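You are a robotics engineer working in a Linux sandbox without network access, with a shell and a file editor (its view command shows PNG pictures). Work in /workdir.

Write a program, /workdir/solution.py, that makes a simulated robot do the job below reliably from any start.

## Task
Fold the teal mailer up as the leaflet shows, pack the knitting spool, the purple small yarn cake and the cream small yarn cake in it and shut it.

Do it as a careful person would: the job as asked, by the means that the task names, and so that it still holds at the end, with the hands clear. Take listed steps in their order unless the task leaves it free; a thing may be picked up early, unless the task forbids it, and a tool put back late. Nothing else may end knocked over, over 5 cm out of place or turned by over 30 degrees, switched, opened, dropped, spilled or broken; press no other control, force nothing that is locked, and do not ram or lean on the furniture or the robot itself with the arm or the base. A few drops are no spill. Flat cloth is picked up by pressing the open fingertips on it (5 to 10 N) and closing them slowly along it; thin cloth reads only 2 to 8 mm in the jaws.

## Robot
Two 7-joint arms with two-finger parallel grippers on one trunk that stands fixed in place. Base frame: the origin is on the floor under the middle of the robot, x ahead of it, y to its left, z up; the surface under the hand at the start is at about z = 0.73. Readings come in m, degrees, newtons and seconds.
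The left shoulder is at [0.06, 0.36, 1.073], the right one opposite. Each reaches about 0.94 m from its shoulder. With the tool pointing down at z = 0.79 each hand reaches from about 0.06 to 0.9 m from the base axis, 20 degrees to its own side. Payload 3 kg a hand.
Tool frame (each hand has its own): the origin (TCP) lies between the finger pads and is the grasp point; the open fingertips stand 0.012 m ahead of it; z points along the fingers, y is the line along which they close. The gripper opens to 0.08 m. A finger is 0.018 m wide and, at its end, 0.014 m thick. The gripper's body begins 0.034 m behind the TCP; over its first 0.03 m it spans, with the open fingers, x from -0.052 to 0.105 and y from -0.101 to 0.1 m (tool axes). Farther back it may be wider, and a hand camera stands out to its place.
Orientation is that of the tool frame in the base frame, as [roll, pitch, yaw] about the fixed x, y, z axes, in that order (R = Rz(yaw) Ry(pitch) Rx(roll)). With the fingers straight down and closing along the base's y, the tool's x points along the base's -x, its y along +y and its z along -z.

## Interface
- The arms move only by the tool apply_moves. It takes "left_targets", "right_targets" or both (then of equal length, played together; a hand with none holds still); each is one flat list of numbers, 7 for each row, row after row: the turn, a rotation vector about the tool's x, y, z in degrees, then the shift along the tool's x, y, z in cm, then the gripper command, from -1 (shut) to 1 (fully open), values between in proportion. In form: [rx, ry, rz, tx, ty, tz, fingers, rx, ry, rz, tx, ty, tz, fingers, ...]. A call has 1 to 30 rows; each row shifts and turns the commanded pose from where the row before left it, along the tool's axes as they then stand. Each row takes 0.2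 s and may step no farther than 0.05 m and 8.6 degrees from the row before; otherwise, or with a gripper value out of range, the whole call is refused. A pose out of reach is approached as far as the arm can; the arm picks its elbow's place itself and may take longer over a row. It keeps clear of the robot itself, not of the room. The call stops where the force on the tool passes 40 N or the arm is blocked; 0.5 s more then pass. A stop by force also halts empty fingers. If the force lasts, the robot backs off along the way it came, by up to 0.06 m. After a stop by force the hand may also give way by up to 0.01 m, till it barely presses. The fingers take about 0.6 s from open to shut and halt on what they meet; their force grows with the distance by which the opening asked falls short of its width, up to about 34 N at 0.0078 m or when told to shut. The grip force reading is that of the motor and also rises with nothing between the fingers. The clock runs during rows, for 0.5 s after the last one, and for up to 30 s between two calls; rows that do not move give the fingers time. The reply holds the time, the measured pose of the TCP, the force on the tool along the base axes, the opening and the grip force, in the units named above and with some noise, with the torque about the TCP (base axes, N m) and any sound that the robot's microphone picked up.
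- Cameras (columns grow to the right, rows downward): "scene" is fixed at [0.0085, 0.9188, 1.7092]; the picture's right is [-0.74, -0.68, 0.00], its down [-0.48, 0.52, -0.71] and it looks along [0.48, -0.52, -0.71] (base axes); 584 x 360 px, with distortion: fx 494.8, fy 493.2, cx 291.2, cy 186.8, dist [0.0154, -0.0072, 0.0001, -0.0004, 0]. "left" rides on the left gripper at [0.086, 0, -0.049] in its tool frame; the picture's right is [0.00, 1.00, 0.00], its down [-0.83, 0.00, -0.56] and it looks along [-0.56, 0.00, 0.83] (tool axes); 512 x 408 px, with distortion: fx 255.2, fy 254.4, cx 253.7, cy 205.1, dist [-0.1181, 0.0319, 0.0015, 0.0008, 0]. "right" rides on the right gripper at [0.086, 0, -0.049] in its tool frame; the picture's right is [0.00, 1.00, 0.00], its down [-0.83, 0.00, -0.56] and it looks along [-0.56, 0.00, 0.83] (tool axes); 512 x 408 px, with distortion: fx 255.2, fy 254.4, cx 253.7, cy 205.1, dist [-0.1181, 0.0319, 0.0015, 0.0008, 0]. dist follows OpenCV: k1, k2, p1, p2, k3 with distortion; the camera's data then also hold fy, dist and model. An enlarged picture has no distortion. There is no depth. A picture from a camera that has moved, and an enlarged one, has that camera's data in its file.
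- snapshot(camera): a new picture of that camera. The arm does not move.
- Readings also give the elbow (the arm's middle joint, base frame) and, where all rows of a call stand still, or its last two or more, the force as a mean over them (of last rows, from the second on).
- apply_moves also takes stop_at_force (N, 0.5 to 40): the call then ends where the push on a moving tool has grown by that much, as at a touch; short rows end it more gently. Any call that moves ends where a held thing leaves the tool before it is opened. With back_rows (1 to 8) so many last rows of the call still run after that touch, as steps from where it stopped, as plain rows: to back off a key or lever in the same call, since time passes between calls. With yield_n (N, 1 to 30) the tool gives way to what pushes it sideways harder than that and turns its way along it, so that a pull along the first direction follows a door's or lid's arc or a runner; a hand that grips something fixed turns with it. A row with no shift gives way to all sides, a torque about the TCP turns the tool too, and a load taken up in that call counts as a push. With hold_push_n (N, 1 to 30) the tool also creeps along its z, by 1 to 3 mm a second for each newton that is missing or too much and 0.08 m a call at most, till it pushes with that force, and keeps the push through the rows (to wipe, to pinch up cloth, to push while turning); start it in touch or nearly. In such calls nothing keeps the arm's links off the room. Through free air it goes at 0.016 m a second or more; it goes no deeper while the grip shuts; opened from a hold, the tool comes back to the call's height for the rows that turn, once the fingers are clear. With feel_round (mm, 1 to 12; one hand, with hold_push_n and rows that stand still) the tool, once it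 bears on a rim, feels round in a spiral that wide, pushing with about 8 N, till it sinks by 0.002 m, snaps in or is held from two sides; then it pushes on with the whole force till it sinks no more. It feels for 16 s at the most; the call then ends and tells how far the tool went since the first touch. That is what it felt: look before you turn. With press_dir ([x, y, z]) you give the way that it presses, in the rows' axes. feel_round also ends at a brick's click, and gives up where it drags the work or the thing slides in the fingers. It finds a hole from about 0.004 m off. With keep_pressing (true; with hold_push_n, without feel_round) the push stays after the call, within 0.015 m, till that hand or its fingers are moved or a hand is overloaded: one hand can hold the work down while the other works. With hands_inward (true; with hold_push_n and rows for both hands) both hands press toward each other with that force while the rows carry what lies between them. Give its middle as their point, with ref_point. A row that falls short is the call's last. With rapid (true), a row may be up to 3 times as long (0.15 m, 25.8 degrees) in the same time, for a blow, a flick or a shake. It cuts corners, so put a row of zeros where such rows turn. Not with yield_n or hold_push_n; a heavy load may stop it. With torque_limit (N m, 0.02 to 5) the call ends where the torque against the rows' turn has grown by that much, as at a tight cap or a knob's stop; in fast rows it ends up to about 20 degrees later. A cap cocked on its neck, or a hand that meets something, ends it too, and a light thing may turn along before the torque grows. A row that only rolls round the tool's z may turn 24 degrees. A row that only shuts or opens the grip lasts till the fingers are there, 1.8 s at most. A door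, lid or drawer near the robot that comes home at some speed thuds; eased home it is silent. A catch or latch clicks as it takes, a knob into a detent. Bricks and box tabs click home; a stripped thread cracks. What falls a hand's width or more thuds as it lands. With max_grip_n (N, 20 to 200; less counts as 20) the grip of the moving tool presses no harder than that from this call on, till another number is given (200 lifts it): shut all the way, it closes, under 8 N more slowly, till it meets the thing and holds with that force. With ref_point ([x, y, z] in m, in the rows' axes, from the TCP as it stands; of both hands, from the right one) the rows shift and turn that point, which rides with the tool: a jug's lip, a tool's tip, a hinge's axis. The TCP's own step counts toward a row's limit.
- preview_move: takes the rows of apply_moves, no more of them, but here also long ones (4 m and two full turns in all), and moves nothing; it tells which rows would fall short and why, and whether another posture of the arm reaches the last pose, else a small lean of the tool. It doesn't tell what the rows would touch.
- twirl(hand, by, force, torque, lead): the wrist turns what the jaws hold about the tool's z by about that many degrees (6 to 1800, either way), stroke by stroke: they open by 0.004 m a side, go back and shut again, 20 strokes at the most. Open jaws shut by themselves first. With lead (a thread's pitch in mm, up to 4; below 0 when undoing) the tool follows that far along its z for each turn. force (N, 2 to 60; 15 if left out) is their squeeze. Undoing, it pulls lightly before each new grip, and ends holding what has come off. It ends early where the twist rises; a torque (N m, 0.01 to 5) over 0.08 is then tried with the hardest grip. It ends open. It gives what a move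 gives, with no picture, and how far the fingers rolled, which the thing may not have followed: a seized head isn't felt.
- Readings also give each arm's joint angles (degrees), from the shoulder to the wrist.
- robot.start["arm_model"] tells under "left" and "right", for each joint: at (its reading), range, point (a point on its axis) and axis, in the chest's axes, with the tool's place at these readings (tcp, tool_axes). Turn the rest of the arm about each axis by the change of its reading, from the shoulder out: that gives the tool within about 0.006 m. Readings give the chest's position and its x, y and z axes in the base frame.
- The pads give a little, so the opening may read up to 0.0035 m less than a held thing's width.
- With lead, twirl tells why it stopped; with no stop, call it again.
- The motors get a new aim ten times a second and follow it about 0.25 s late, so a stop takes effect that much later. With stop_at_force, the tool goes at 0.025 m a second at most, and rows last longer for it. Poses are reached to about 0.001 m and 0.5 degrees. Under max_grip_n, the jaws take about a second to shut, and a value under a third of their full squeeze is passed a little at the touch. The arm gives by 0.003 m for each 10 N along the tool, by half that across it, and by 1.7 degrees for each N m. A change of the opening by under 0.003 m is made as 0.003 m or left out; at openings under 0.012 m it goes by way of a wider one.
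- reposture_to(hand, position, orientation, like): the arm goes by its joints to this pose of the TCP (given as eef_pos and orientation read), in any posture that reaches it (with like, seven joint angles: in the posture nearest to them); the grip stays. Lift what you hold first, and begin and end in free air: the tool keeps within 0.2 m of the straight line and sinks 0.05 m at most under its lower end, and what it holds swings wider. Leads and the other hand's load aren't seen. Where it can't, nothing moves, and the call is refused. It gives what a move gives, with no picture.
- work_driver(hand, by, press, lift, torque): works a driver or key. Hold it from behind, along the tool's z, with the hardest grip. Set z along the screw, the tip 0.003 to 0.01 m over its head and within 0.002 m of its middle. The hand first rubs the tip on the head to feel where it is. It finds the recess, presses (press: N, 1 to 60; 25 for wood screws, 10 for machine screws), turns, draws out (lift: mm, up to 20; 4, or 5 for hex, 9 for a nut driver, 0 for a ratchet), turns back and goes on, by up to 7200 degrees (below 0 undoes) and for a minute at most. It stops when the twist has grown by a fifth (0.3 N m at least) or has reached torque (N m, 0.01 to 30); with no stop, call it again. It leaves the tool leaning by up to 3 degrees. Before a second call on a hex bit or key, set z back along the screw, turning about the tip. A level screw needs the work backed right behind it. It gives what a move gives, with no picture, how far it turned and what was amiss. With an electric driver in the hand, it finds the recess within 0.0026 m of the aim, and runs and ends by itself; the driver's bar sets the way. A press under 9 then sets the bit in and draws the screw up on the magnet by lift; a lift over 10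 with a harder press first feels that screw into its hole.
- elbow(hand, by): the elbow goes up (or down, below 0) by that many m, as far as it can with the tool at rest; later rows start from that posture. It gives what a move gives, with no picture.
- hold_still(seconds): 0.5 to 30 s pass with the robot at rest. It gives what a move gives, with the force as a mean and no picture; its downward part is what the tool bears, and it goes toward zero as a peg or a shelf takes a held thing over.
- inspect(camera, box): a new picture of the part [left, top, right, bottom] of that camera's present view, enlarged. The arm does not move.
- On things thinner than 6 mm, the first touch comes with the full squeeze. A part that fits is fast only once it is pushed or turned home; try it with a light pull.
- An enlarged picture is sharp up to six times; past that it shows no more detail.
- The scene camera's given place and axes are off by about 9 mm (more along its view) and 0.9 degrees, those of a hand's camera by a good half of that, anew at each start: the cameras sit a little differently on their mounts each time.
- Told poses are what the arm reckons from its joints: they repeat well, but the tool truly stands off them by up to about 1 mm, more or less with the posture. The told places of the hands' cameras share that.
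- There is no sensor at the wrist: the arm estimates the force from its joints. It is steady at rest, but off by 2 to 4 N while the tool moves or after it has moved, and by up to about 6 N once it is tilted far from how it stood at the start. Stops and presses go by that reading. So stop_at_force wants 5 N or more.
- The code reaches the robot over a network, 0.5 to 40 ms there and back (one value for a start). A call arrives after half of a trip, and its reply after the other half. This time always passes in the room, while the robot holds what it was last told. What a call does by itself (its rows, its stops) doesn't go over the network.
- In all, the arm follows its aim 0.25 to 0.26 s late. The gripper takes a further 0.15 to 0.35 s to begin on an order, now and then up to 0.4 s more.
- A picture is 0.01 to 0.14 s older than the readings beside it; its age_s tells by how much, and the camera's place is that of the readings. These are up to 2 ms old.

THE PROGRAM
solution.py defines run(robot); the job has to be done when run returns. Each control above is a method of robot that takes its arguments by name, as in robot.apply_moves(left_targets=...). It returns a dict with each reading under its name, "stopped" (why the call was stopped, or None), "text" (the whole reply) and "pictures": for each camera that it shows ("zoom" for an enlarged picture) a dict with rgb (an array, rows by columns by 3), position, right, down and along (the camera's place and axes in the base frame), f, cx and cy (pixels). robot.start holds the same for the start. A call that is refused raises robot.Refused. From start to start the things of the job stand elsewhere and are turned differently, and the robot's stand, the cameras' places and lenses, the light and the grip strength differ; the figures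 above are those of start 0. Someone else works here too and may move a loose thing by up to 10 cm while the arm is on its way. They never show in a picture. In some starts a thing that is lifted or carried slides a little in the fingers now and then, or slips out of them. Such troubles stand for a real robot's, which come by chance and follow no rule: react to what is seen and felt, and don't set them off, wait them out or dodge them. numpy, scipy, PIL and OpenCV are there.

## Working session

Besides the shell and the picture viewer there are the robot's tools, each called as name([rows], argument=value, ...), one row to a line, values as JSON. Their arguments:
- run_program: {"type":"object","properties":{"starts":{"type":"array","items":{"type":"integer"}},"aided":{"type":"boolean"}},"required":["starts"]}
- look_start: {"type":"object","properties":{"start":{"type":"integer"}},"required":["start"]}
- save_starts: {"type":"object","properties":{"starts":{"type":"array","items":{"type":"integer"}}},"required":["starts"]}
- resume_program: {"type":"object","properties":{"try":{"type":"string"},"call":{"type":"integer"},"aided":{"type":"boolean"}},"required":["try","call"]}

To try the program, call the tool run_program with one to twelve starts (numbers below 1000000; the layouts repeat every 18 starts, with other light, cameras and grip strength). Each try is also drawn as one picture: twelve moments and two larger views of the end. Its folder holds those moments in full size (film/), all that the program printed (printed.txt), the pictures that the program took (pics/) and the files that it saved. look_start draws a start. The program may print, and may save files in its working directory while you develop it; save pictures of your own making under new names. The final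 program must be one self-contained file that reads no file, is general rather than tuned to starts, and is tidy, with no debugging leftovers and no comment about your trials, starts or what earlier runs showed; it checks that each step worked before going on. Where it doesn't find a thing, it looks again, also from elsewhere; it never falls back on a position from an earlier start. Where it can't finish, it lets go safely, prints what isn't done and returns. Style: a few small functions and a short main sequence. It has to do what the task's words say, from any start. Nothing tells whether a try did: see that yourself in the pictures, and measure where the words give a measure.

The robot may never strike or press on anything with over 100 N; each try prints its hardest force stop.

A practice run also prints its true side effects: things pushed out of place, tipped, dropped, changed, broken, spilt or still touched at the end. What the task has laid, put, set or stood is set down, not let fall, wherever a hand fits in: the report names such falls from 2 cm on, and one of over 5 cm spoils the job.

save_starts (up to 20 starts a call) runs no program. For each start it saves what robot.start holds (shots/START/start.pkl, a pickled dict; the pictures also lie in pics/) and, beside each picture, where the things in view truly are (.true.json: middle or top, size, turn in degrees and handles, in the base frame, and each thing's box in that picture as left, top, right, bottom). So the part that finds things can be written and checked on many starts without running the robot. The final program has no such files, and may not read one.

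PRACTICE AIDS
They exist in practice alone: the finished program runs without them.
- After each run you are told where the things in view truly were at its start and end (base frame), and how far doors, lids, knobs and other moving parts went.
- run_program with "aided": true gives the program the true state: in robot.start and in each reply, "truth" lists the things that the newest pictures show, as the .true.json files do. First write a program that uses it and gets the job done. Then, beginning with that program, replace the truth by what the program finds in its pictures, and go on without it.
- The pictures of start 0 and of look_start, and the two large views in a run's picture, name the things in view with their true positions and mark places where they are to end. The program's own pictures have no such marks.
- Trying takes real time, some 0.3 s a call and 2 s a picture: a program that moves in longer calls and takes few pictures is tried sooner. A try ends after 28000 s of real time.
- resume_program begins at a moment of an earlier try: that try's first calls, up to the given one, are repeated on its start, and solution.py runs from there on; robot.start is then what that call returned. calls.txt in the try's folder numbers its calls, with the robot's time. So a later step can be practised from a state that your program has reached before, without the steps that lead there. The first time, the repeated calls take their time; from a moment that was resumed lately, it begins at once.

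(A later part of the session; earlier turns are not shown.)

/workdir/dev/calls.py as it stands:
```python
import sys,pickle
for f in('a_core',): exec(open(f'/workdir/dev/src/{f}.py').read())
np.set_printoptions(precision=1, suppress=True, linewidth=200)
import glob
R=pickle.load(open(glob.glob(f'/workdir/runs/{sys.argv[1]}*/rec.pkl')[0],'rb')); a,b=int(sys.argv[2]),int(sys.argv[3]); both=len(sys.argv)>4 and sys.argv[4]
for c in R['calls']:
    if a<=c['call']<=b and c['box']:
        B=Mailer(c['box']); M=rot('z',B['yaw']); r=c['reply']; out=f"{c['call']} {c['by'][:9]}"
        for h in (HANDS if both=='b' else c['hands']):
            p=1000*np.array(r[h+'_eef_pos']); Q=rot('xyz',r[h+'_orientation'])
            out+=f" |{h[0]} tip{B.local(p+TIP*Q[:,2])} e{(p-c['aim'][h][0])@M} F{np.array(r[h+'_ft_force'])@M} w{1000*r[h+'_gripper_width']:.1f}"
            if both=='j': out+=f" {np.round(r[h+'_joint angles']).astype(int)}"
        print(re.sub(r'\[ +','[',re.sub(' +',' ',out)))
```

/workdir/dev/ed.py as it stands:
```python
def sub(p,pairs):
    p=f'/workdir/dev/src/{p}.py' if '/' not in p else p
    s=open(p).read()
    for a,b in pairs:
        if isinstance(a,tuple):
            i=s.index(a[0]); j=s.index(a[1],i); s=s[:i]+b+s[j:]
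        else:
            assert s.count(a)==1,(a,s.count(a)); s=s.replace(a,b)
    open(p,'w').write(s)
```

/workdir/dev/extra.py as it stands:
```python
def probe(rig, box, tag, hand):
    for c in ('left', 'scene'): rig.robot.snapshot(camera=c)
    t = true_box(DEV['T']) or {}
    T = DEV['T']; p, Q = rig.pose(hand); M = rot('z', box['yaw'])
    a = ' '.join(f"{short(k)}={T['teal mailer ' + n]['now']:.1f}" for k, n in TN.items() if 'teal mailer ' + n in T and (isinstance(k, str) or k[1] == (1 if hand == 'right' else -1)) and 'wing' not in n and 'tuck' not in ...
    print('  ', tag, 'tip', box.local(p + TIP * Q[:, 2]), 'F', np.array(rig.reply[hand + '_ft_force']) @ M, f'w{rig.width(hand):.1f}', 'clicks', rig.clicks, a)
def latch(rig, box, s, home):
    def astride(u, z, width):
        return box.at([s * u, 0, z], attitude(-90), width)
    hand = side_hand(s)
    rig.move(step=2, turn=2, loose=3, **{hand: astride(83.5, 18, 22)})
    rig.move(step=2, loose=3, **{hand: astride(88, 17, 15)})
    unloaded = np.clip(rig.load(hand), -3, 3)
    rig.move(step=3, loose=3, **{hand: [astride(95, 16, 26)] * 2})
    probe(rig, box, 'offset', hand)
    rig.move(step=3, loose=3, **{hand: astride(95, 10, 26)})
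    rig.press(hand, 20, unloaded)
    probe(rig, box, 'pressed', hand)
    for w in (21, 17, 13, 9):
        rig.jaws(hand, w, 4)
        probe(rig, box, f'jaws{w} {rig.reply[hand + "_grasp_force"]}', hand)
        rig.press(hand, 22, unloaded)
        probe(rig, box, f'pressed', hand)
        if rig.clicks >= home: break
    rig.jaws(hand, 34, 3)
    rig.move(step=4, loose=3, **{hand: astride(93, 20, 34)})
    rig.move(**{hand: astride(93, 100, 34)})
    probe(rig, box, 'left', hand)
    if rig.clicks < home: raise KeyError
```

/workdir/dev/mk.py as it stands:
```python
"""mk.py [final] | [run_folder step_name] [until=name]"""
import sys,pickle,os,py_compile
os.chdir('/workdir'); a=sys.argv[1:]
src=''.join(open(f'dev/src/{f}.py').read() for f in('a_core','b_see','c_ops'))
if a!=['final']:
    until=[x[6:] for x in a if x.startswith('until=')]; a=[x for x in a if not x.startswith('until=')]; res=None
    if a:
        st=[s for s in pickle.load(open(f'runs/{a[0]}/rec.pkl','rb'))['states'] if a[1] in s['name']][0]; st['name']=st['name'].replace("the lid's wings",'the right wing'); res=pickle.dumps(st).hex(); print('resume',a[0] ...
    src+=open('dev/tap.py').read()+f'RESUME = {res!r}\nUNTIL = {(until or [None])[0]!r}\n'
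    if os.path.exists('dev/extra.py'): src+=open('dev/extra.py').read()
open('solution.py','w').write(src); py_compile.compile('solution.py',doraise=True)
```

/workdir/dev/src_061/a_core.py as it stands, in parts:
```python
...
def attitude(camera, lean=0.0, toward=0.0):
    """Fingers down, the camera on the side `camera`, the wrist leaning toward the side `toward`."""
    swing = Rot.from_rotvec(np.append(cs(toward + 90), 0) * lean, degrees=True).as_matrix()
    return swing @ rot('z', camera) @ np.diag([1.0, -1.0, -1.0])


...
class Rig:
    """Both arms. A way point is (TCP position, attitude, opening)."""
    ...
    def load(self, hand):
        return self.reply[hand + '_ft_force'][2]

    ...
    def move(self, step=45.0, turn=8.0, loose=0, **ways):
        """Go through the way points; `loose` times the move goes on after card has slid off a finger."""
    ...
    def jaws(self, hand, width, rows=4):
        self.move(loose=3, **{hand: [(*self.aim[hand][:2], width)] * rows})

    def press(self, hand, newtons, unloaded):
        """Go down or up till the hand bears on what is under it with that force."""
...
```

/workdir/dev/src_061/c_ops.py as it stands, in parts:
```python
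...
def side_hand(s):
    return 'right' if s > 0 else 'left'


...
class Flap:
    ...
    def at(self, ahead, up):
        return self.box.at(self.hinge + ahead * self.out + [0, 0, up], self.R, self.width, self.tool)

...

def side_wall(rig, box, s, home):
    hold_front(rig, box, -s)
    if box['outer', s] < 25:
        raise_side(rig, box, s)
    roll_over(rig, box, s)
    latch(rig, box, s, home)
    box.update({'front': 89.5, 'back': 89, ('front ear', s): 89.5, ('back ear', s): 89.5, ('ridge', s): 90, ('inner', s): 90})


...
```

resume_program(try="061_start24", call=236, aided=true)

```text
start 24: the program crashed; ended at 399 s after 58 calls; force stops 0; side effects: kit box front is still touched; picture: runs/065_start24/film.png
truly, at the start (base frame, m): teal mailer middle [0.561, 0.161, 0.731], turned -106.0 degrees; knitting spool middle [0.691, -0.181, 0.751], turned 119.0 degrees; teal mailer inside top [0.564, 0.16, 0.733], turned -106.0 degrees; small yarn cake middle [0.614, -0.211, 0.753], turned -61.0 degrees; small yarn cake middle [0.551, -0.274, 0.753], turned -21.0 degrees; teal mailer front wall middle [0.48, 0.185, 0.731], turned to 0.0 degrees (shut 90.0, open 0.0); teal mailer right front ear middle [0.449, 0.074, 0.731], turned to -0.0 degrees (shut 90.0, open 0.0); teal mailer left front ear middle [0.513, 0.294, 0.731], turned to -0.0 degrees (shut 90.0, open 0.0); teal mailer right outer wall middle [0.527, 0.045, 0.731], turned to -0.0 degrees (shut 90.0, open 0.0); teal mailer left outer wall middle [0.595, 0.277, 0.731], turned to -0.0 degrees (shut 90.0, open 0.0); teal mailer back wall middle [0.641, 0.137, 0.731], turned to -0.0 degrees (shut 90.0, open 0.0); teal mailer right wall top middle [0.518, 0.015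, 0.731], turned to 0.0 degrees (shut 90.0, open 0.0); wooden tray middle [0.62, -0.222, 0.737], turned 119.0 degrees; teal mailer left wall top middle [0.603, 0.307, 0.731], turned to 0.0 degrees (shut 90.0, open 0.0); teal mailer right inner wall middle [0.509, -0.014, 0.731], turned to 0.0 degrees (shut 90.0, open 0.0); teal mailer right back ear middle [0.608, 0.028, 0.731], turned to 0.0 degrees (shut 90.0, open 0.0)
truly, at the end (base frame, m): teal mailer middle [0.535, 0.257, 0.732], turned -90.0 degrees; teal mailer inside top [0.539, 0.257, 0.733], turned -90.0 degrees; small yarn cake middle [0.614, -0.211, 0.753], turned -61.0 degrees; teal mailer left front ear middle [0.503, 0.35, 0.758], turned to 83.8 degrees (shut 90.0, open 0.0); teal mailer right inner wall middle [0.534, 0.155, 0.793], turned to 62.3 degrees (shut 90.0, open 0.0); teal mailer front wall middle [0.478, 0.258, 0.759], turned to 89.8 degrees (shut 90.0, open 0.0); teal mailer right wall top middle [0.534, 0.13, 0.778], turned to 40.0 degrees (shut 90.0, open 0.0); teal mailer right lid wing middle [0.611, 0.155, 0.841], turned to 0.0 degrees (shut 90.0, open 0.0); teal mailer right back ear middle [0.57, 0.164, 0.761], turned to 81.6 degrees (shut 90.0, open 0.0); teal mailer right front ear middle [0.502, 0.166, 0.758], turned to 86.6 degrees (shut 90.0, open 0.0); teal mailer right outer wall middle [0.534, 0.147, 0.753], turned to 51.9 degrees (shut 90.0, open 0.0); teal mailer left outer wall middle [0.535, 0.378, 0.732], turned to 0.8 degrees (shut 90.0, open 0.0); teal mailer left back ear middle [0.571, 0.351, 0.761], turned to 80.0 degrees (shut 90.0, open 0.0); teal mailer left wall top middle [0.536, 0.409, 0.732], turned to 0.0 degrees (shut 90.0, open 0.0); teal mailer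 lid middle [0.611, 0.257, 0.839], turned to -6.3 degrees (shut 90.0, open 0.0); teal mailer back wall middle [0.595, 0.257, 0.759], turned to 82.5 degrees (shut 90.0, open 0.0)
truly, parts that move: teal mailer front wall turns from 90 (shut) to 0 (open) degrees: 0 at the start, 0 to 90.1 on the way, 89.8 at the end; teal mailer right front ear turns from 90 (shut) to 0 (open) degrees: -0 at the start, -0 to 92.6 on the way, 86.6 at the end; teal mailer left front ear turns from 90 (shut) to 0 (open) degrees: -0 at the start, -0 to 83.9 on the way, 83.8 at the end; teal mailer right outer wall turns from 90 (shut) to 0 (open) degrees: -0 at the start, -0 to 90.7 on the way, 51.9 at the end; teal mailer left outer wall turns from 90 (shut) to 0 (open) degrees: -0 at the start, -0 to 3.2 on the way, 0.8 at the end; teal mailer back wall turns from 90 (shut) to 0 (open) degrees: -0 at the start, -0 to 82.6 on the way, 82.5 at the end; teal mailer right wall top turns from 90 (shut) to 0 (open) degrees: 0 at the start, -0.2 to 77.9 on the way, 40 at the end; teal mailer left wall top turns from 90 (shut) to 0 (open) degrees: 0 at the start, 0 to 0.1 on the way, 0 at the end
Traceback (most recent call last):
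  File "solution.py", line 1134, in run
    attempt(rig, box, *step)
    ~~~~~~~^^^^^^^^^^^^^^^^^
  File "solution.py", line 986, in attempt
    action()
    ~~~~~~^^
  File "solution.py", line 1012, in <lambda>
    yield f'the {side_hand(s)} wall', place, lambda: side_wall(rig, box, s, home), {('outer', s): (89.6, 8)}, lambda _: rig.clicks >= home
                                                     ~~~~~~~~~^^^^^^^^^^^^^^^^^^^
  File "solution.py", line 747, in side_wall
    latch(rig, box, s, home)
    ~~~~~^^^^^^^^^^^^^^^^^^^
  File "solution.py", line 1171, in latch
    if rig.clicks < home: raise KeyError
                          ^^^^^^^^^^^^^^
KeyError
```

```bash
cd /workdir && cat runs/065*/log.txt | sed 's/  */ /g; s/ z \[.*//; s/ lid=[-0-9.]*//'
```

```text
the right wall
 offset tip [93.9 -0.5 16.4] F [-1.6 -1.4 0.7] w26.7 clicks 0 front=89.8 back=80.9 Rfe=89.5 Rbe=89.6 Ro=89.6 Rr=62.2 Ri=110.4
 pressed tip [93. 0.4 13.4] F [ 3.6 -7.6 21.4] w25.8 clicks 0 front=89.7 back=82.3 Rfe=89.5 Rbe=89.8 Ro=89.4 Rr=71.8 Ri=101.5
 jaws21 4.1 tip [91.6 0.7 13.5] F [-1.1 -0.9 18.2] w22.3 clicks 0 front=89.7 back=82.4 Rfe=90.0 Rbe=91.6 Ro=90.5 Rr=70.0 Ri=103.3
 pressed tip [91.5 0.7 13.4] F [ 0.4 -2.5 22. ] w22.3 clicks 0 front=89.7 back=82.4 Rfe=90.1 Rbe=91.6 Ro=90.5 Rr=70.0 Ri=103.4
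 jaws17 6.8 tip [91.1 0.7 13.4] F [ 0.9 -4.4 19.9] w20.6 clicks 0 front=89.7 back=82.4 Rfe=92.6 Rbe=92.0 Ro=90.6 Rr=69.6 Ri=103.9
 pressed tip [91.1 0.7 13.4] F [ 2.5 -3.9 22.1] w20.3 clicks 0 front=89.7 back=82.5 Rfe=92.6 Rbe=91.9 Ro=90.7 Rr=69.5 Ri=104.1
 jaws13 7.2 tip [88.8 0.7 13.6] F [-5.4 -3.3 24.3] w13.3 clicks 0 front=89.7 back=82.5 Rfe=92.0 Rbe=91.5 Ro=90.6 Rr=68.8 Ri=106.5
 pressed tip [88.8 0.7 13.6] F [-5.2 -3.2 24.4] w13.3 clicks 0 front=89.7 back=82.5 Rfe=91.9 Rbe=91.5 Ro=90.5 Rr=68.8 Ri=106.6
 jaws9 7.2 tip [88.7 0.7 13.6] F [-3.6 -5.4 24.9] w12.5 clicks 0 front=89.7 back=82.5 Rfe=92.0 Rbe=91.6 Ro=90.6 Rr=68.6 Ri=107.0
 pressed tip [88.7 0.7 13.6] F [-4.9 -3.5 26.1] w12.5 clicks 0 front=89.7 back=82.5 Rfe=91.9 Rbe=91.5 Ro=90.6 Rr=68.7 Ri=107.1
 left tip [ 93.5 -0.4 100.1] F [ 2. -0.5 -0.5] w34.2 clicks 0 front=89.8 back=82.5 Rfe=86.6 Rbe=81.6 Ro=51.9 Rr=40.0 Ri=62.3
```

```bash
cd /workdir && python - <<'E'
s=open('dev/extra.py').read()
i=s.index("    rig.move(step=3, loose=3, **{hand: [astride(95"); j=s.index("    rig.jaws(hand, 34, 3)")
s=s[:i]+'''    for u in (102, 104, 100):
        rig.move(step=3, loose=3, **{hand: [astride(u, 18, 26)] * 2})
        probe(rig, box, f'offset{u}', hand)
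        rig.move(step=2, loose=3, **{hand: astride(u, 10, 26)})
        probe(rig, box, 'down', hand)
        rig.press(hand, 22, unloaded)
        probe(rig, box, 'pressed', hand)
        if rig.clicks >= home: break
'''+s[j:]
open('dev/extra.py','w').write(s)
E
python dev/mk.py 061_start24 "right wall" "until=the left wall"
```

```text
resume 061_start24 call 236 the right wall
```

resume_program(try="061_start24", call=236, aided=true)

```text
start 24: the program crashed; ended at 460 s after 112 calls; force stops 0; side effects: kit box front is still touched; picture: runs/066_start24/film.png
truly, at the start (base frame, m): teal mailer middle [0.561, 0.161, 0.731], turned -106.0 degrees; knitting spool middle [0.691, -0.181, 0.751], turned 119.0 degrees; teal mailer inside top [0.564, 0.16, 0.733], turned -106.0 degrees; small yarn cake middle [0.614, -0.211, 0.753], turned -61.0 degrees; small yarn cake middle [0.551, -0.274, 0.753], turned -21.0 degrees; teal mailer front wall middle [0.48, 0.185, 0.731], turned to 0.0 degrees (shut 90.0, open 0.0); teal mailer right front ear middle [0.449, 0.074, 0.731], turned to -0.0 degrees (shut 90.0, open 0.0); teal mailer left front ear middle [0.513, 0.294, 0.731], turned to -0.0 degrees (shut 90.0, open 0.0); teal mailer right outer wall middle [0.527, 0.045, 0.731], turned to -0.0 degrees (shut 90.0, open 0.0); teal mailer left outer wall middle [0.595, 0.277, 0.731], turned to -0.0 degrees (shut 90.0, open 0.0); teal mailer back wall middle [0.641, 0.137, 0.731], turned to -0.0 degrees (shut 90.0, open 0.0); teal mailer right wall top middle [0.518, 0.015, 0.731], turned to 0.0 degrees (shut 90.0, open 0.0); wooden tray middle [0.62, -0.222, 0.737], turned 119.0 degrees; teal mailer left wall top middle [0.603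, 0.307, 0.731], turned to 0.0 degrees (shut 90.0, open 0.0); teal mailer right inner wall middle [0.509, -0.014, 0.731], turned to 0.0 degrees (shut 90.0, open 0.0); teal mailer right back ear middle [0.608, 0.028, 0.731], turned to 0.0 degrees (shut 90.0, open 0.0)
truly, at the end (base frame, m): teal mailer middle [0.535, 0.26, 0.732], turned -90.0 degrees; teal mailer inside top [0.539, 0.26, 0.733], turned -90.0 degrees; teal mailer left inner wall middle [0.535, 0.36, 0.788], turned to 59.0 degrees (shut 90.0, open 0.0); teal mailer right inner wall middle [0.535, 0.174, 0.76], turned to 91.2 degrees (shut 90.0, open 0.0); teal mailer right wall top middle [0.535, 0.17, 0.787], turned to 88.1 degrees (shut 90.0, open 0.0); teal mailer front wall middle [0.479, 0.26, 0.759], turned to 89.9 degrees (shut 90.0, open 0.0); teal mailer right outer wall middle [0.535, 0.166, 0.759], turned to 89.5 degrees (shut 90.0, open 0.0); teal mailer left lid wing middle [0.602, 0.362, 0.842], turned to 0.0 degrees (shut 90.0, open 0.0); teal mailer left wall top middle [0.535, 0.387, 0.777], turned to 55.3 degrees (shut 90.0, open 0.0); teal mailer left front ear middle [0.503, 0.351, 0.758], turned to 86.6 degrees (shut 90.0, open 0.0); teal mailer left outer wall middle [0.535, 0.371, 0.753], turned to 50.7 degrees (shut 90.0, open 0.0); teal mailer right back ear middle [0.568, 0.17, 0.759], turned to 89.5 degrees (shut 90.0, open 0.0); teal mailer lid middle [0.602, 0.26, 0.841], turned to -6.3 degrees (shut 90.0, open 0.0); teal mailer back wall middle [0.593, 0.26, 0.759], turned to 88.0 degrees (shut 90.0, open 0.0); teal mailer right lid wing middle [0.602, 0.158, 0.842], turned to 0.0 degrees (shut 90.0, open 0.0); kit box leaflet middle [0.956, 0.336, 0.863], turned -85.0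 degrees
truly, parts that move: teal mailer front wall turns from 90 (shut) to 0 (open) degrees: 0 at the start, 0 to 90.3 on the way, 89.9 at the end; teal mailer right front ear turns from 90 (shut) to 0 (open) degrees: -0 at the start, -0 to 90.1 on the way, 89.5 at the end; teal mailer left front ear turns from 90 (shut) to 0 (open) degrees: -0 at the start, -0 to 90 on the way, 86.6 at the end; teal mailer right outer wall turns from 90 (shut) to 0 (open) degrees: -0 at the start, -0 to 90.5 on the way, 89.5 at the end; teal mailer left outer wall turns from 90 (shut) to 0 (open) degrees: -0 at the start, -0 to 90.5 on the way, 50.7 at the end; teal mailer back wall turns from 90 (shut) to 0 (open) degrees: -0 at the start, -0 to 88 on the way, 88 at the end; teal mailer right wall top turns from 90 (shut) to 0 (open) degrees: 0 at the start, -0.2 to 89.4 on the way, 88.1 at the end; teal mailer left wall top turns from 90 (shut) to 0 (open) degrees: 0 at the start, 0 to 98.3 on the way, 55.3 at the end
Traceback (most recent call last):
  File "solution.py", line 1134, in run
    attempt(rig, box, *step)
    ~~~~~~~^^^^^^^^^^^^^^^^^
  File "solution.py", line 986, in attempt
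    action()
    ~~~~~~^^
  File "solution.py", line 1012, in <lambda>
    yield f'the {side_hand(s)} wall', place, lambda: side_wall(rig, box, s, home), {('outer', s): (89.6, 8)}, lambda _: rig.clicks >= home
                                                     ~~~~~~~~~^^^^^^^^^^^^^^^^^^^
  File "solution.py", line 747, in side_wall
    latch(rig, box, s, home)
    ~~~~~^^^^^^^^^^^^^^^^^^^
  File "solution.py", line 1168, in latch
    if rig.clicks < home: raise KeyError
                          ^^^^^^^^^^^^^^
KeyError
```

```bash
cd /workdir && cat runs/066*/log.txt | sed 's/  */ /g; s/ z \[.*//; s/ lid=[-0-9.]*//'
```

```text
the right wall
 offset102 tip [100.2 -1.4 16.4] F [-7.1 -0.4 -1.1] w24.9 clicks 0 front=90.0 back=81.5 Rfe=89.8 Rbe=89.9 Ro=90.3 Rr=63.1 Ri=116.6
 down tip [99.8 -0.3 14.1] F [-3.7 -2.6 7.9] w24.4 clicks 0 front=89.9 back=82.0 Rfe=89.7 Rbe=89.8 Ro=90.3 Rr=63.8 Ri=115.9
 pressed tip [99.5 0.2 13.5] F [ 1.3 -7. 20.6] w27.3 clicks 0 front=89.5 back=82.6 Rfe=89.6 Rbe=89.6 Ro=90.0 Rr=69.4 Ri=108.3
 offset104 tip [101.6 -1.5 16.3] F [-6.1 0.6 -2.9] w26.7 clicks 0 front=89.6 back=82.7 Rfe=89.5 Rbe=89.6 Ro=90.0 Rr=69.2 Ri=110.8
 down tip [101.6 -0.7 13.4] F [-2.5 -4. 6.7] w25.8 clicks 0 front=89.6 back=82.7 Rfe=89.6 Rbe=89.5 Ro=90.0 Rr=70.2 Ri=109.8
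 ~ 274 heard: click, click
 pressed tip [100.7 -0.3 11.4] F [-0.6 -7.4 19.6] w24.9 clicks 2 front=89.5 back=87.9 Rfe=89.5 Rbe=89.5 Ro=89.5 Rr=89.4 Ri=91.0
 left tip [93.3 0.2 99.9] F [ 1.2 -0.8 -1.1] w34.5 clicks 2 front=89.9 back=87.9 Rfe=89.5 Rbe=89.5 Ro=89.5 Rr=88.1 Ri=91.2
 look c292 t408 q0.92 at 534,259,-90.1 err [-0.6 0.5] -0.1 Ro=86/90 Lfe=91/84 Lbe=86/80
the left wall
 offset102 tip [-96.5 -1.4 18.6] F [12.1 -2.7 6.5] w29.0 clicks 2 front=89.5 back=87.9 Lfe=89.4 Lbe=89.4 Lo=88.7 Lr=85.1 Li=80.3
 down tip [-95.9 -0.2 15.5] F [12.7 -2. 18.7] w29.3 clicks 2 front=89.5 back=87.9 Lfe=89.4 Lbe=89.4 Lo=88.8 Lr=84.9 Li=80.6
 pressed tip [-95.3 1.1 11.7] F [13. -1.7 24.7] w29.3 clicks 2 front=89.4 back=87.9 Lfe=89.4 Lbe=89.4 Lo=88.8 Lr=84.0 Li=82.0
 offset104 tip [-100.3 -1. 15.9] F [ 9.5 0.2 -1.9] w27.8 clicks 2 front=89.4 back=87.9 Lfe=89.4 Lbe=89.4 Lo=89.2 Lr=73.3 Li=98.9
 down tip [-99.9 -0.9 12.8] F [ 8.8 -3.4 9.2] w28.1 clicks 2 front=89.4 back=87.9 Lfe=89.5 Lbe=89.4 Lo=89.2 Lr=73.0 Li=99.4
 pressed tip [-99.8 -0.5 12.7] F [10.4 -6.7 23.7] w27.8 clicks 2 front=89.4 back=87.9 Lfe=89.4 Lbe=89.4 Lo=89.2 Lr=73.0 Li=99.5
 offset100 tip [-98.8 -0.6 16.7] F [ 3.9 1.6 -3.2] w27.0 clicks 2 front=89.5 back=87.9 Lfe=89.5 Lbe=89.4 Lo=89.3 Lr=72.6 Li=100.0
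 down tip [-98.4 -0.5 12.8] F [ 5. -2. 9.7] w26.7 clicks 2 front=89.5 back=87.9 Lfe=89.5 Lbe=89.4 Lo=89.3 Lr=72.7 Li=99.9
 pressed tip [-98.3 -0.3 12.7] F [ 6.5 -5.2 26.2] w26.7 clicks 2 front=89.5 back=87.9 Lfe=89.5 Lbe=89.4 Lo=89.2 Lr=72.8 Li=99.8
 left tip [-94. -1.2 98.7] F [-1.2 0.3 -1. ] w34.5 clicks 2 front=89.9 back=88.0 Lfe=86.6 Lbe=84.9 Lo=50.7 Lr=55.3 Li=59.0
```

```bash
cd /workdir && python - <<'E'
import sys; sys.path.insert(0,'dev')
from ed import sub
sub('dev/src/c_ops.py',[(("def latch(rig","def side_wall("),'''def latch(rig, box, s, home):
    """Squeeze the doubled wall, then press its ridge with the palm, till `home` clicks have been heard.

    Shut jaws would lock the layers, so under the palm the inboard finger alone keeps the tabs over their slots."""
    def go(*way, step=3):
        rig.move(step=step, turn=2, loose=3, **{hand: [box.at([s * u, 0, z], attitude(-90), width) for u, z, width in way]})
    hand = side_hand(s)
    go((83.5, 18, 22), step=2)
    for u in (105, 104, 106, 103, 107):
        go((88, 19.5, 14))
        unloaded = np.clip(rig.load(hand), -3, 3)
        rig.jaws(hand, 0, 8)
        go((90, 19, 13), (90, 19, 13), (u, 18, 26), (u, 18, 26), (u, 10, 26))
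        rig.press(hand, 26, unloaded)
        go((u - 2, 17, 26))
        if rig.clicks >= home:
            break
    go((92, 20, 30))
    go((92, 100, 30), step=45)


''')])
s=open('dev/extra.py').read()
s=s[:s.index('def latch')]+'''_press = Rig.press
def press(rig, hand, *a):
    if 'wall' in DEV['step']: probe(rig, DEV['box'], 'down', hand)
    _press(rig, hand, *a)
    if 'wall' in DEV['step']: probe(rig, DEV['box'], 'pressed', hand)
Rig.press = press
'''
open('dev/extra.py','w').write(s)
E
python dev/mk.py 061_start24 "right wall" "until=the left wall"
```

```text
resume 061_start24 call 236 the right wall
```

resume_program(try="061_start24", call=236, aided=true)

```text
start 24: the program ran to its end; ended at 475 s after 101 calls; force stops 0; side effects: none; picture: runs/067_start24/film.png
truly, at the start (base frame, m): teal mailer middle [0.561, 0.161, 0.731], turned -106.0 degrees; knitting spool middle [0.691, -0.181, 0.751], turned 119.0 degrees; teal mailer inside top [0.564, 0.16, 0.733], turned -106.0 degrees; small yarn cake middle [0.614, -0.211, 0.753], turned -61.0 degrees; small yarn cake middle [0.551, -0.274, 0.753], turned -21.0 degrees; teal mailer front wall middle [0.48, 0.185, 0.731], turned to 0.0 degrees (shut 90.0, open 0.0); teal mailer right front ear middle [0.449, 0.074, 0.731], turned to -0.0 degrees (shut 90.0, open 0.0); teal mailer left front ear middle [0.513, 0.294, 0.731], turned to -0.0 degrees (shut 90.0, open 0.0); teal mailer right outer wall middle [0.527, 0.045, 0.731], turned to -0.0 degrees (shut 90.0, open 0.0); teal mailer left outer wall middle [0.595, 0.277, 0.731], turned to -0.0 degrees (shut 90.0, open 0.0); teal mailer back wall middle [0.641, 0.137, 0.731], turned to -0.0 degrees (shut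 90.0, open 0.0); teal mailer right wall top middle [0.518, 0.015, 0.731], turned to 0.0 degrees (shut 90.0, open 0.0); wooden tray middle [0.62, -0.222, 0.737], turned 119.0 degrees; teal mailer left wall top middle [0.603, 0.307, 0.731], turned to 0.0 degrees (shut 90.0, open 0.0); teal mailer right inner wall middle [0.509, -0.014, 0.731], turned to 0.0 degrees (shut 90.0, open 0.0); teal mailer right back ear middle [0.608, 0.028, 0.731], turned to 0.0 degrees (shut 90.0, open 0.0)
truly, at the end (base frame, m): teal mailer middle [0.536, 0.258, 0.731], turned -90.0 degrees; knitting spool middle [0.691, -0.181, 0.751], turned 119.0 degrees; teal mailer inside top [0.54, 0.258, 0.733], turned -90.0 degrees; small yarn cake middle [0.614, -0.211, 0.753], turned -61.0 degrees; small yarn cake middle [0.551, -0.274, 0.753], turned -21.0 degrees; teal mailer right lid wing middle [0.599, 0.156, 0.842], turned to 0.0 degrees (shut 90.0, open 0.0); teal mailer left lid wing middle [0.6, 0.36, 0.842], turned to 0.0 degrees (shut 90.0, open 0.0); teal mailer tuck flap middle [0.609, 0.258, 0.919], turned to -1.3 degrees (shut 90.0, open 0.0); teal mailer right wall top middle [0.535, 0.168, 0.787], turned to 87.5 degrees (shut 90.0, open 0.0); teal mailer left wall top middle [0.536, 0.348, 0.787], turned to 88.3 degrees (shut 90.0, open 0.0); teal mailer lid middle [0.599, 0.258, 0.841], turned to -6.0 degrees (shut 90.0, open 0.0); teal mailer right outer wall middle [0.535, 0.165, 0.759], turned to 89.5 degrees (shut 90.0, open 0.0); teal mailer left outer wall middle [0.536, 0.352, 0.759], turned to 89.5 degrees (shut 90.0, open 0.0); teal mailer right inner wall middle [0.535, 0.172, 0.76], turned to 91.7 degrees (shut 90.0, open 0.0); teal mailer left inner wall middle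 [0.536, 0.345, 0.76], turned to 90.9 degrees (shut 90.0, open 0.0); teal mailer right back ear middle [0.567, 0.168, 0.758], turned to 89.5 degrees (shut 90.0, open 0.0)
truly, parts that move: teal mailer front wall turns from 90 (shut) to 0 (open) degrees: 0 at the start, 0 to 90.2 on the way, 90 at the end; teal mailer right front ear turns from 90 (shut) to 0 (open) degrees: -0 at the start, -0 to 90.1 on the way, 89.5 at the end; teal mailer left front ear turns from 90 (shut) to 0 (open) degrees: -0 at the start, -0 to 90 on the way, 89.5 at the end; teal mailer right outer wall turns from 90 (shut) to 0 (open) degrees: -0 at the start, -0 to 90.5 on the way, 89.5 at the end; teal mailer left outer wall turns from 90 (shut) to 0 (open) degrees: -0 at the start, -0 to 90.5 on the way, 89.5 at the end; teal mailer back wall turns from 90 (shut) to 0 (open) degrees: -0 at the start, -0 to 89.2 on the way, 89.2 at the end; teal mailer right wall top turns from 90 (shut) to 0 (open) degrees: 0 at the start, -0.2 to 88.9 on the way, 87.5 at the end; teal mailer left wall top turns from 90 (shut) to 0 (open) degrees: 0 at the start, 0 to 98.2 on the way, 88.3 at the end
```

```bash
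cd /workdir && cat runs/067*/log.txt | sed 's/  */ /g; s/ z \[.*//; s/ lid=[-0-9.]*//'; python dev/calls.py 061_start33 455 552 b | cut -c1-175
```

```text
the right wall
 down tip [100.9 -0.7 13.8] F [-6.5 -0.7 5.5] w25.8 clicks 0 front=89.8 back=82.3 Rfe=89.6 Rbe=89.7 Ro=90.1 Rr=65.6 Ri=114.2
 ~ 262 heard: click, click
 pressed tip [99.7 -0.2 12.2] F [-1. -8.9 22. ] w24.4 clicks 2 front=89.7 back=83.5 Rfe=89.5 Rbe=89.5 Ro=89.9 Rr=80.4 Ri=100.0
 look c276 t401 q0.90 at 534,258,-90.0 err [-1.2 0.5] -0.0 Ro=85/90 Lfe=91/84 Lbe=86/80
the left wall
 down tip [-98. 0.2 15.3] F [17.2 -0.8 18.1] w30.4 clicks 2 front=89.5 back=87.9 Lfe=89.4 Lbe=89.4 Lo=88.9 Lr=78.0 Li=91.1
 pressed tip [-97.5 1. 12.1] F [16.3 -3.1 27.1] w30.2 clicks 2 front=89.5 back=87.9 Lfe=89.4 Lbe=89.4 Lo=88.9 Lr=77.5 Li=92.0
 down tip [-100. -0.1 13.2] F [11.4 0.7 8.7] w24.9 clicks 2 front=89.7 back=87.4 Lfe=89.5 Lbe=89.5 Lo=89.9 Lr=69.4 Li=109.2
 pressed tip [-100. 0.2 13. ] F [12.2 -3.9 23.9] w24.6 clicks 2 front=89.7 back=87.4 Lfe=89.5 Lbe=89.5 Lo=89.9 Lr=69.5 Li=109.2
 ~ 317 heard: click, click
 down tip [-102.1 0.4 12. ] F [9.3 1.1 8.7] w26.4 clicks 4 front=89.7 back=87.9 Lfe=89.5 Lbe=89.5 Lo=89.6 Lr=80.2 Li=100.2
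 pressed tip [-102. 0.8 10.8] F [10.1 -5. 25.4] w26.1 clicks 4 front=89.6 back=88.8 Lfe=89.5 Lbe=89.5 Lo=89.5 Lr=89.6 Li=90.9
 look c337 t475 q0.87 at 535,259,-90.2 err [-1. -1.1] -0.2 Lo=90/90
455 let_go |l tip[-154.9 36.4 124.3] e[0. 0.1 0.4] F[1.7 -0.5 -1.5] w55.2 |r tip[89.9 -35.7 45.5] e[-0. 0.3 0.1] F[-1.6 -1.7 0.9] w40.0
456 let_go |l tip[-154.9 36.4 124.2] e[0. 0.1 0.3] F[1.5 -0.6 -1.5] w55.2 |r tip[89.9 -36. 55. ] e[0. 0.1 -0.4] F[-0.1 -0.7 -1.1] w40.0
457 let_go |l tip[-155.4 36.3 123.6] e[-0.5 0. -0.3] F[1. -0.1 -0.7] w55.2 |r tip[90.2 -35.9 145.3] e[0.2 0.1 -0.1] F[-0.9 -1.2 -1.1] w40.0
458 look |l tip[-140.3 40.3 246.9] e[-0.5 -0.1 -0.1] F[0.3 0.5 -0.6] w80.1 |r tip[129.6 -17.4 247.3] e[0.1 0.5 0.3] F[-1.6 -2. -0.6] w80.1
463 shut |l tip[-217. 42.5 278.7] e[0.6 -0.3 0.2] F[0.5 0.4 -0.2] w80.1 |r tip[131. -17.4 247.3] e[0.5 0.3 0.3] F[-1.3 -0.9 -0.1] w80.1
464 pinch |l tip[-217. 42.7 278.6] e[0.5 -0.1 0.1] F[-0.4 -0.2 -0.7] w80.1 |r tip[90.2 -80.1 134.2] e[0.2 -0.1 -0.7] F[-0.9 -1.3 1.2] w27.5
465 pinch |l tip[-217. 42.7 278.7] e[0.5 -0.1 0.2] F[-0.6 -0.3 -0.9] w80.1 |r tip[90.3 -36.2 45.2] e[0.3 -0.1 -0.7] F[-1. -1.8 1.9] w27.5
466 pinch |l tip[-217. 42.7 278.6] e[0.5 -0.1 0.1] F[-0.7 -0.4 -0.9] w80.1 |r tip[90.3 -36. 45. ] e[0.3 0.1 -0.9] F[-0.7 -2.3 1.7] w9.0
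467 pinch |l tip[-217.1 42.6 278.7] e[0.5 -0.2 0.2] F[-0.6 -0.4 -1. ] w80.1 |r tip[90.2 -35.7 45. ] e[0.2 0.3 3.1] F[0. -2.3 7.9] w9.0
468 crease |l tip[0.2 70.1 275.4] e[0.2 -0.3 -0.2] F[-0.5 -0.1 -1.5] w40.0 |r tip[90.1 -35.4 45. ] e[0.2 0.7 3.1] F[0.9 -3.5 7.9] w9.0
469 crease |l tip[-0.1 65. 185.3] e[-0.1 0.1 -0.4] F[0.2 -1. 0.4] w40.0 |r tip[90. -35.2 45. ] e[-0. 0.8 3.1] F[0.6 -2.9 7.8] w9.0
470 crease |l tip[-0.2 64.9 185.4] e[-0.2 -0. -0.3] F[-0.3 -1.3 0.2] w2.9 |r tip[90. -35.2 45. ] e[-0. 0.8 3.1] F[0.8 -2.7 7.4] w9.0
471 crease |l tip[-0.4 49.8 181. ] e[0. 0. 0.] F[3.3 -0.1 1.3] w2.9 |r tip[89.8 -35. 44.7] e[0. 0. 0.] F[-6.2 -0.8 3.3] w9.0
472 back_off |l tip[-0.5 49.9 181.2] e[-0.1 0. 0.2] F[-1. 1.4 -0.5] w22.9 |r tip[90.2 -35. 44.6] e[0.4 0. -0.1] F[-0.4 -2.8 1.3] w9.0
473 back_off |l tip[0. 38.2 193.6] e[0. 0. 0.] F[-1.3 1.5 -0.7] w22.9 |r tip[90.2 -35.1 44.6] e[0. 0. 0.] F[-1. -2.7 -0.9] w9.0
474 let_go |l tip[0.5 38.2 193.8] e[0. 0. 0.] F[-1.6 1.9 -1. ] w22.9 |r tip[90.7 -35.2 44.8] e[0. 0. 0.] F[-1. -1.6 0.3] w9.0
475 look |l tip[-140.5 39.8 246.7] e[-0.7 -0.2 -0.3] F[0.3 -0.9 -2.1] w80.1 |r tip[129.8 -17.2 248. ] e[0.1 0.3 1. ] F[-0.6 -2. -1.9] w80.1
480 shut |l tip[-210.3 92. 278.8] e[-0.4 -0.3 0.3] F[0.3 -0.5 -1.2] w80.1 |r tip[119.4 -27.6 246.5] e[-0.1 0.1 -0.5] F[-1.3 -1.3 0.6] w80.1
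481 pinch |l tip[-209.1 91.8 279. ] e[0.8 -0.6 0.5] F[0.7 -1.5 -0.4] w80.1 |r tip[89.5 -80.1 135. ] e[-0.5 -0.1 -0. ] F[-0.1 -0.7 0.9] w27.9
482 pinch |l tip[-209.2 91.9 278.9] e[0.8 -0.5 0.4] F[0.2 -1.1 -0.7] w80.1 |r tip[90.3 -35.8 45.6] e[0.3 0.2 -0.4] F[-0.9 -2.2 2. ] w27.9
483 pinch |l tip[-209.2 92. 278.9] e[0.8 -0.4 0.4] F[0.2 -1. -0.7] w80.1 |r tip[90.3 -35.8 45.5] e[0.3 0.2 -0.5] F[-0.7 -3.2 3.4] w9.0
484 pinch |l tip[-209.2 91.8 279. ] e[0.8 -0.5 0.5] F[0.3 -1. -0.7] w80.1 |r tip[90.3 -35.6 45.5] e[0.3 0.4 3.5] F[-0.3 -4.1 9.4] w9.0
485 crease |l tip[0.4 71.6 275.2] e[0.5 -0.6 -0.2] F[-0.8 0.4 -1.9] w40.0 |r tip[90.2 -35.2 45.5] e[0.2 0.7 3.5] F[-1. -3.2 7.9] w9.0
486 crease |l tip[0.1 81.4 222.2] e[0.1 -0.4 -0.2] F[-0.2 -1. 0.5] w45.1 |r tip[90.2 -35.3 45.3] e[0.2 0.7 3.3] F[-0.5 -4.4 8.6] w9.0
487 crease |l tip[0.5 49.4 148.4] e[0.5 -0.8 0.7] F[0.2 -1.1 3.1] w45.1 |r tip[90.2 -35.2 45.3] e[0.2 0.7 3.3] F[-0.5 -3.3 8.6] w9.0
488 crease |l tip[0.2 55.5 129.2] e[0.2 0.3 0.9] F[0.2 -0.8 2.2] w16.5 |r tip[90.2 -35.2 45.3] e[0.2 0.7 3.3] F[-0.8 -3.1 7.7] w9.0
489 shut |l tip[0.2 55.3 128.9] e[0.2 0.1 0.6] F[0.1 -0. 2. ] w7.0 |r tip[90.2 -35.2 45.3] e[0.2 0.7 3.3] F[-0.5 -3.3 8.5] w9.0
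490 let_go |l tip[0.2 55.3 128.9] e[0.2 0.1 0.6] F[0.1 -0.3 2.7] w7.0 |r tip[90. -35.4 45.3] e[0.1 0.6 -0.2] F[-0.7 -2.5 1.2] w9.0
491 let_go |l tip[0.2 55.3 128.9] e[0.2 0.1 0.6] F[-0.3 -0.3 2.5] w7.0 |r tip[90. -35.4 45.3] e[0.1 0.6 -0.2] F[-0.5 -2.4 0.7] w40.0
492 let_go |l tip[0.3 55.4 128.9] e[0.2 0.2 0.6] F[-0.2 -0.4 2.9] w7.0 |r tip[89.7 -36.2 54.9] e[-0.3 -0.2 -0.6] F[-3.2 -1.1 -0.8] w40.0
493 let_go |l tip[0.3 55.4 128.9] e[0.2 0.2 0.6] F[-0.2 -0.5 2.4] w7.0 |r tip[90.4 -36.4 70.5] e[0.4 -0.5 -0. ] F[-1.5 -0.7 -1.8] w40.0
494 shut |l tip[0.3 55.4 128.9] e[0.2 0.2 0.6] F[0.1 0. 1.5] w7.0 |r tip[177.9 -91.2 277.9] e[0.2 -0.5 -0.6] F[-0.8 -1. -0.4] w80.1
495 shut |l tip[0.1 -2.5 97.9] e[0. -0.5 0.3] F[-0.9 1.2 2.1] w7.0 |r tip[177.9 -91. 278. ] e[0.1 -0.3 -0.5] F[-0.8 -0.6 -0.2] w80.1
496 shut |l tip[0.7 -18. 94.8] e[0.8 0.4 1. ] F[-0.3 -0.2 1.4] w51.7 |r tip[177.8 -90.9 278. ] e[0.1 -0.2 -0.5] F[-2.2 -0.9 -0.7] w80.1
497 shut |l tip[0.8 -24.7 74.9] e[0.8 0.9 2.3] F[-1.4 2.4 5.7] w52.8 |r tip[177.9 -91. 278. ] e[0.1 -0.3 -0.5] F[-1.8 -1. -0.4] w80.1
498 shut |l tip[0.9 -29.1 69.8] e[0.8 2.4 12.2] F[-6.7 2.6 33.4] w62.5 |r tip[177.6 -91.4 278.2] e[-0.2 -0.7 -0.3] F[-1.4 -1.6 0.1] w80.1
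499 shut |l tip[1.6 -28.6 69.9] e[0. 0. 0.] F[-2.3 0.1 1.9] w61.8 |r tip[177.7 -90.7 277.7] e[-0. 0. -0.8] F[-1.8 -0.9 0. ] w80.1
500 back_off |l tip[1.7 -29. 69.6] e[0.1 -0.3 -0.3] F[-1.7 -0.8 2. ] w79.9 |r tip[177.9 -91. 278. ] e[0.1 -0.3 -0.5] F[-2.1 -1.4 0.1] w80.1
501 back_off |l tip[1.2 -31.1 129.7] e[-0. 0.6 -0.1] F[0. 1. -1.7] w79.9 |r tip[177.8 -90.9 277.9] e[0.1 -0.1 -0.6] F[-1.4 -0.2 -0.8] w80.1
502 look |l tip[-134.6 73.2 245.6] e[0.3 1.5 -1.4] F[1. -0.6 -1.1] w79.9 |r tip[114.9 -45.9 245.7] e[0.6 -0.1 -1.3] F[-1. -0.6 1.4] w80.1
507 look |l tip[-137.5 11.3 246.3] e[0.4 -0.1 -0.7] F[0.6 1.4 -1.3] w79.9 |r tip[69.6 -85.9 246.4] e[0.2 0.5 -0.6] F[-0.3 0.4 -0.4] w80.1
512 shut |l tip[0.2 37.3 164.3] e[0.2 0.1 -0.5] F[-0.2 -0.2 -0.3] w79.9 |r tip[173.7 -95.6 278.7] e[-0.6 -0.3 0.2] F[-1.6 -1.3 -0.4] w80.1
513 shut |l tip[-0.1 -18.4 94. ] e[-0. 0.1 0.2] F[-0.5 -0.8 -1. ] w52.1 |r tip[174.8 -95.4 278.3] e[0.5 -0.1 -0.2] F[-1.8 -0.9 2.5] w80.1
514 shut |l tip[0.8 -25.6 75.2] e[0.8 -0. 2.6] F[-2.1 0.7 5.8] w53.5 |r tip[174.7 -95.5 278.3] e[0.4 -0.1 -0.2] F[-1.6 -0.9 2.4] w80.1
515 shut |l tip[1.2 -30.7 69.6] e[1.1 0.9 12. ] F[-8.5 -0.1 33.5] w63.1 |r tip[174.6 -95.8 278.5] e[0.2 -0.5 -0. ] F[-0.7 -1.3 1.8] w80.1
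516 shut |l tip[1.6 -29.9 69.9] e[0. 0. 0.] F[0.1 0.6 3. ] w62.9 |r tip[174.7 -95. 278.1] e[0.3 0.3 -0.4] F[-1.6 -1.3 -0.8] w80.1
517 back_off |l tip[1.7 -30.7 69.2] e[0.2 -0.7 -0.7] F[-0.6 -0.5 3.5] w79.9 |r tip[174.7 -95.5 278.3] e[0.4 -0.1 -0.2] F[-1.2 -1.7 0. ] w80.1
518 back_off |l tip[1.4 -32.6 128.9] e[-0.1 0.5 -0.9] F[0.5 0.5 -1. ] w80.1 |r tip[174.8 -95.3 278.2] e[0.4 0.1 -0.3] F[-1.3 -1.2 0. ] w80.1
519 look |l tip[-132.3 77.4 245.1] e[1.7 2.1 -1.9] F[-0.1 -0.4 -0.1] w80.1 |r tip[113.9 -49.6 247.7] e[1.8 -0.8 0.7] F[-1.7 -0.8 -0.7] w80.1
524 shut |l tip[-0.8 38.2 165. ] e[-0.8 0.5 0.3] F[-0.5 0.8 -0.2] w80.1 |r tip[173.2 -96.4 278.8] e[-0.5 -0.3 0.3] F[-1.3 -0.3 0.7] w80.1
525 shut |l tip[-0. -18.3 94.1] e[-0.1 0.1 0.3] F[-0.4 -0.5 -0.2] w52.1 |r tip[173.7 -96.2 278.4] e[-0. 0. -0.1] F[-2.2 -1. -0.4] w80.1
526 shut |l tip[-0.1 -25.5 72.9] e[-0.1 0.1 0.3] F[-1.2 1.5 1.7] w53.0 |r tip[173.8 -96.3 278.4] e[0. -0.1 -0.1] F[-1.8 -1. -0.7] w80.1
527 shut |l tip[0.3 -29. 69.9] e[0.3 2.5 12.3] F[-7.7 5.1 36.5] w62.5 |r tip[173.4 -96.7 278.7] e[-0.3 -0.5 0.2] F[-1.7 -1.1 -0.7] w80.1
528 shut |l tip[0.3 -28.9 70.4] e[0. 0. 0.] F[0. 0.3 2. ] w61.6 |r tip[173.8 -96. 278.2] e[0.1 0.2 -0.3] F[-2.3 -1.1 -0.5] w80.1
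529 back_off |l tip[0.7 -29.2 69.7] e[0.4 -0.2 -0.7] F[-0.4 -0.6 3.3] w79.6 |r tip[174. -96.3 278.6] e[0.2 -0.1 0.1] F[-0.6 -1.2 0.3] w80.1
530 back_off |l tip[0.2 -31.1 129.2] e[0. 0.9 -1.1] F[-0.3 0.7 -1.2] w79.6 |r tip[174.1 -96.1 278.5] e[0.3 0. -0. ] F[0.1 -1.1 0.4] w80.1
531 look |l tip[-134.1 78.3 245.2] e[-0.3 2.4 -1.8] F[0.5 -0.3 -0.3] w79.6 |r tip[111.5 -49.7 246.7] e[-0.2 -0.4 -0.3] F[-1.4 -1.9 0.1] w80.1
536 look |l tip[-138.2 15.8 246.8] e[0.3 0.2 -0.2] F[0.5 1.1 -0.9] w79.6 |r tip[66.1 -88.4 247.1] e[0.4 0.2 0.1] F[-0.9 -1. 0.9] w80.1
541 look |l tip[-133.4 75.9 247.4] e[0.4 -0.1 0.4] F[0. -0.6 -0.2] w79.6 |r tip[111.3 -49.4 247.3] e[-0.4 -0.1 0.3] F[-1.2 -2. 0.4] w80.1
546 shut |l tip[-0.2 33.7 165.3] e[-0.1 -0.1 -0.1] F[-0.2 -0.7 0.1] w79.6 |r tip[172. -99.3 278.8] e[0.1 -0.8 0.3] F[-1.5 -1.6 -0.9] w80.1
547 shut |l tip[0.2 -18.4 94.1] e[0.3 -0. 0.3] F[-0.1 -1.3 -0.7] w51.7 |r tip[171.7 -98.7 278.2] e[-0.2 -0.2 -0.3] F[-3. -0.7 0.4] w80.1
548 shut |l tip[0.2 -24.9 74.2] e[0.2 0.6 1.6] F[-1.8 0.5 5.1] w53.2 |r tip[171.6 -98.7 278.2] e[-0.4 -0.2 -0.3] F[-2.5 -0.9 0.2] w80.1
549 shut |l tip[0.3 -28.8 69.8] e[0.3 2.8 12.2] F[-7.4 2.5 33.5] w61.2 |r tip[171.5 -99.1 278.7] e[-0.5 -0.6 0.2] F[-1.7 -0.7 -1.8] w80.1
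550 shut |l tip[0.3 -28.4 70.3] e[0. 0. 0.] F[0.6 -0.3 1.3] w60.5 |r tip[171.5 -98.6 278.1] e[-0.4 -0.1 -0.4] F[-1.1 -0.8 -0.6] w80.1
551 back_off |l tip[0.4 -29. 69.8] e[0.1 -0.5 -0.5] F[-0.3 -1.6 1.8] w79.4 |r tip[171.6 -98.8 278.5] e[-0.3 -0.4 -0. ] F[-1.3 -2. 0.1] w80.1
552 back_off |l tip[0.9 -30.5 128.7] e[0.4 1.2 -1.5] F[0. 0.1 -1.1] w79.6 |r tip[171.5 -98.6 278.3] e[-0.4 -0.1 -0.2] F[-1.6 0.2 -0.3] w80.1
```

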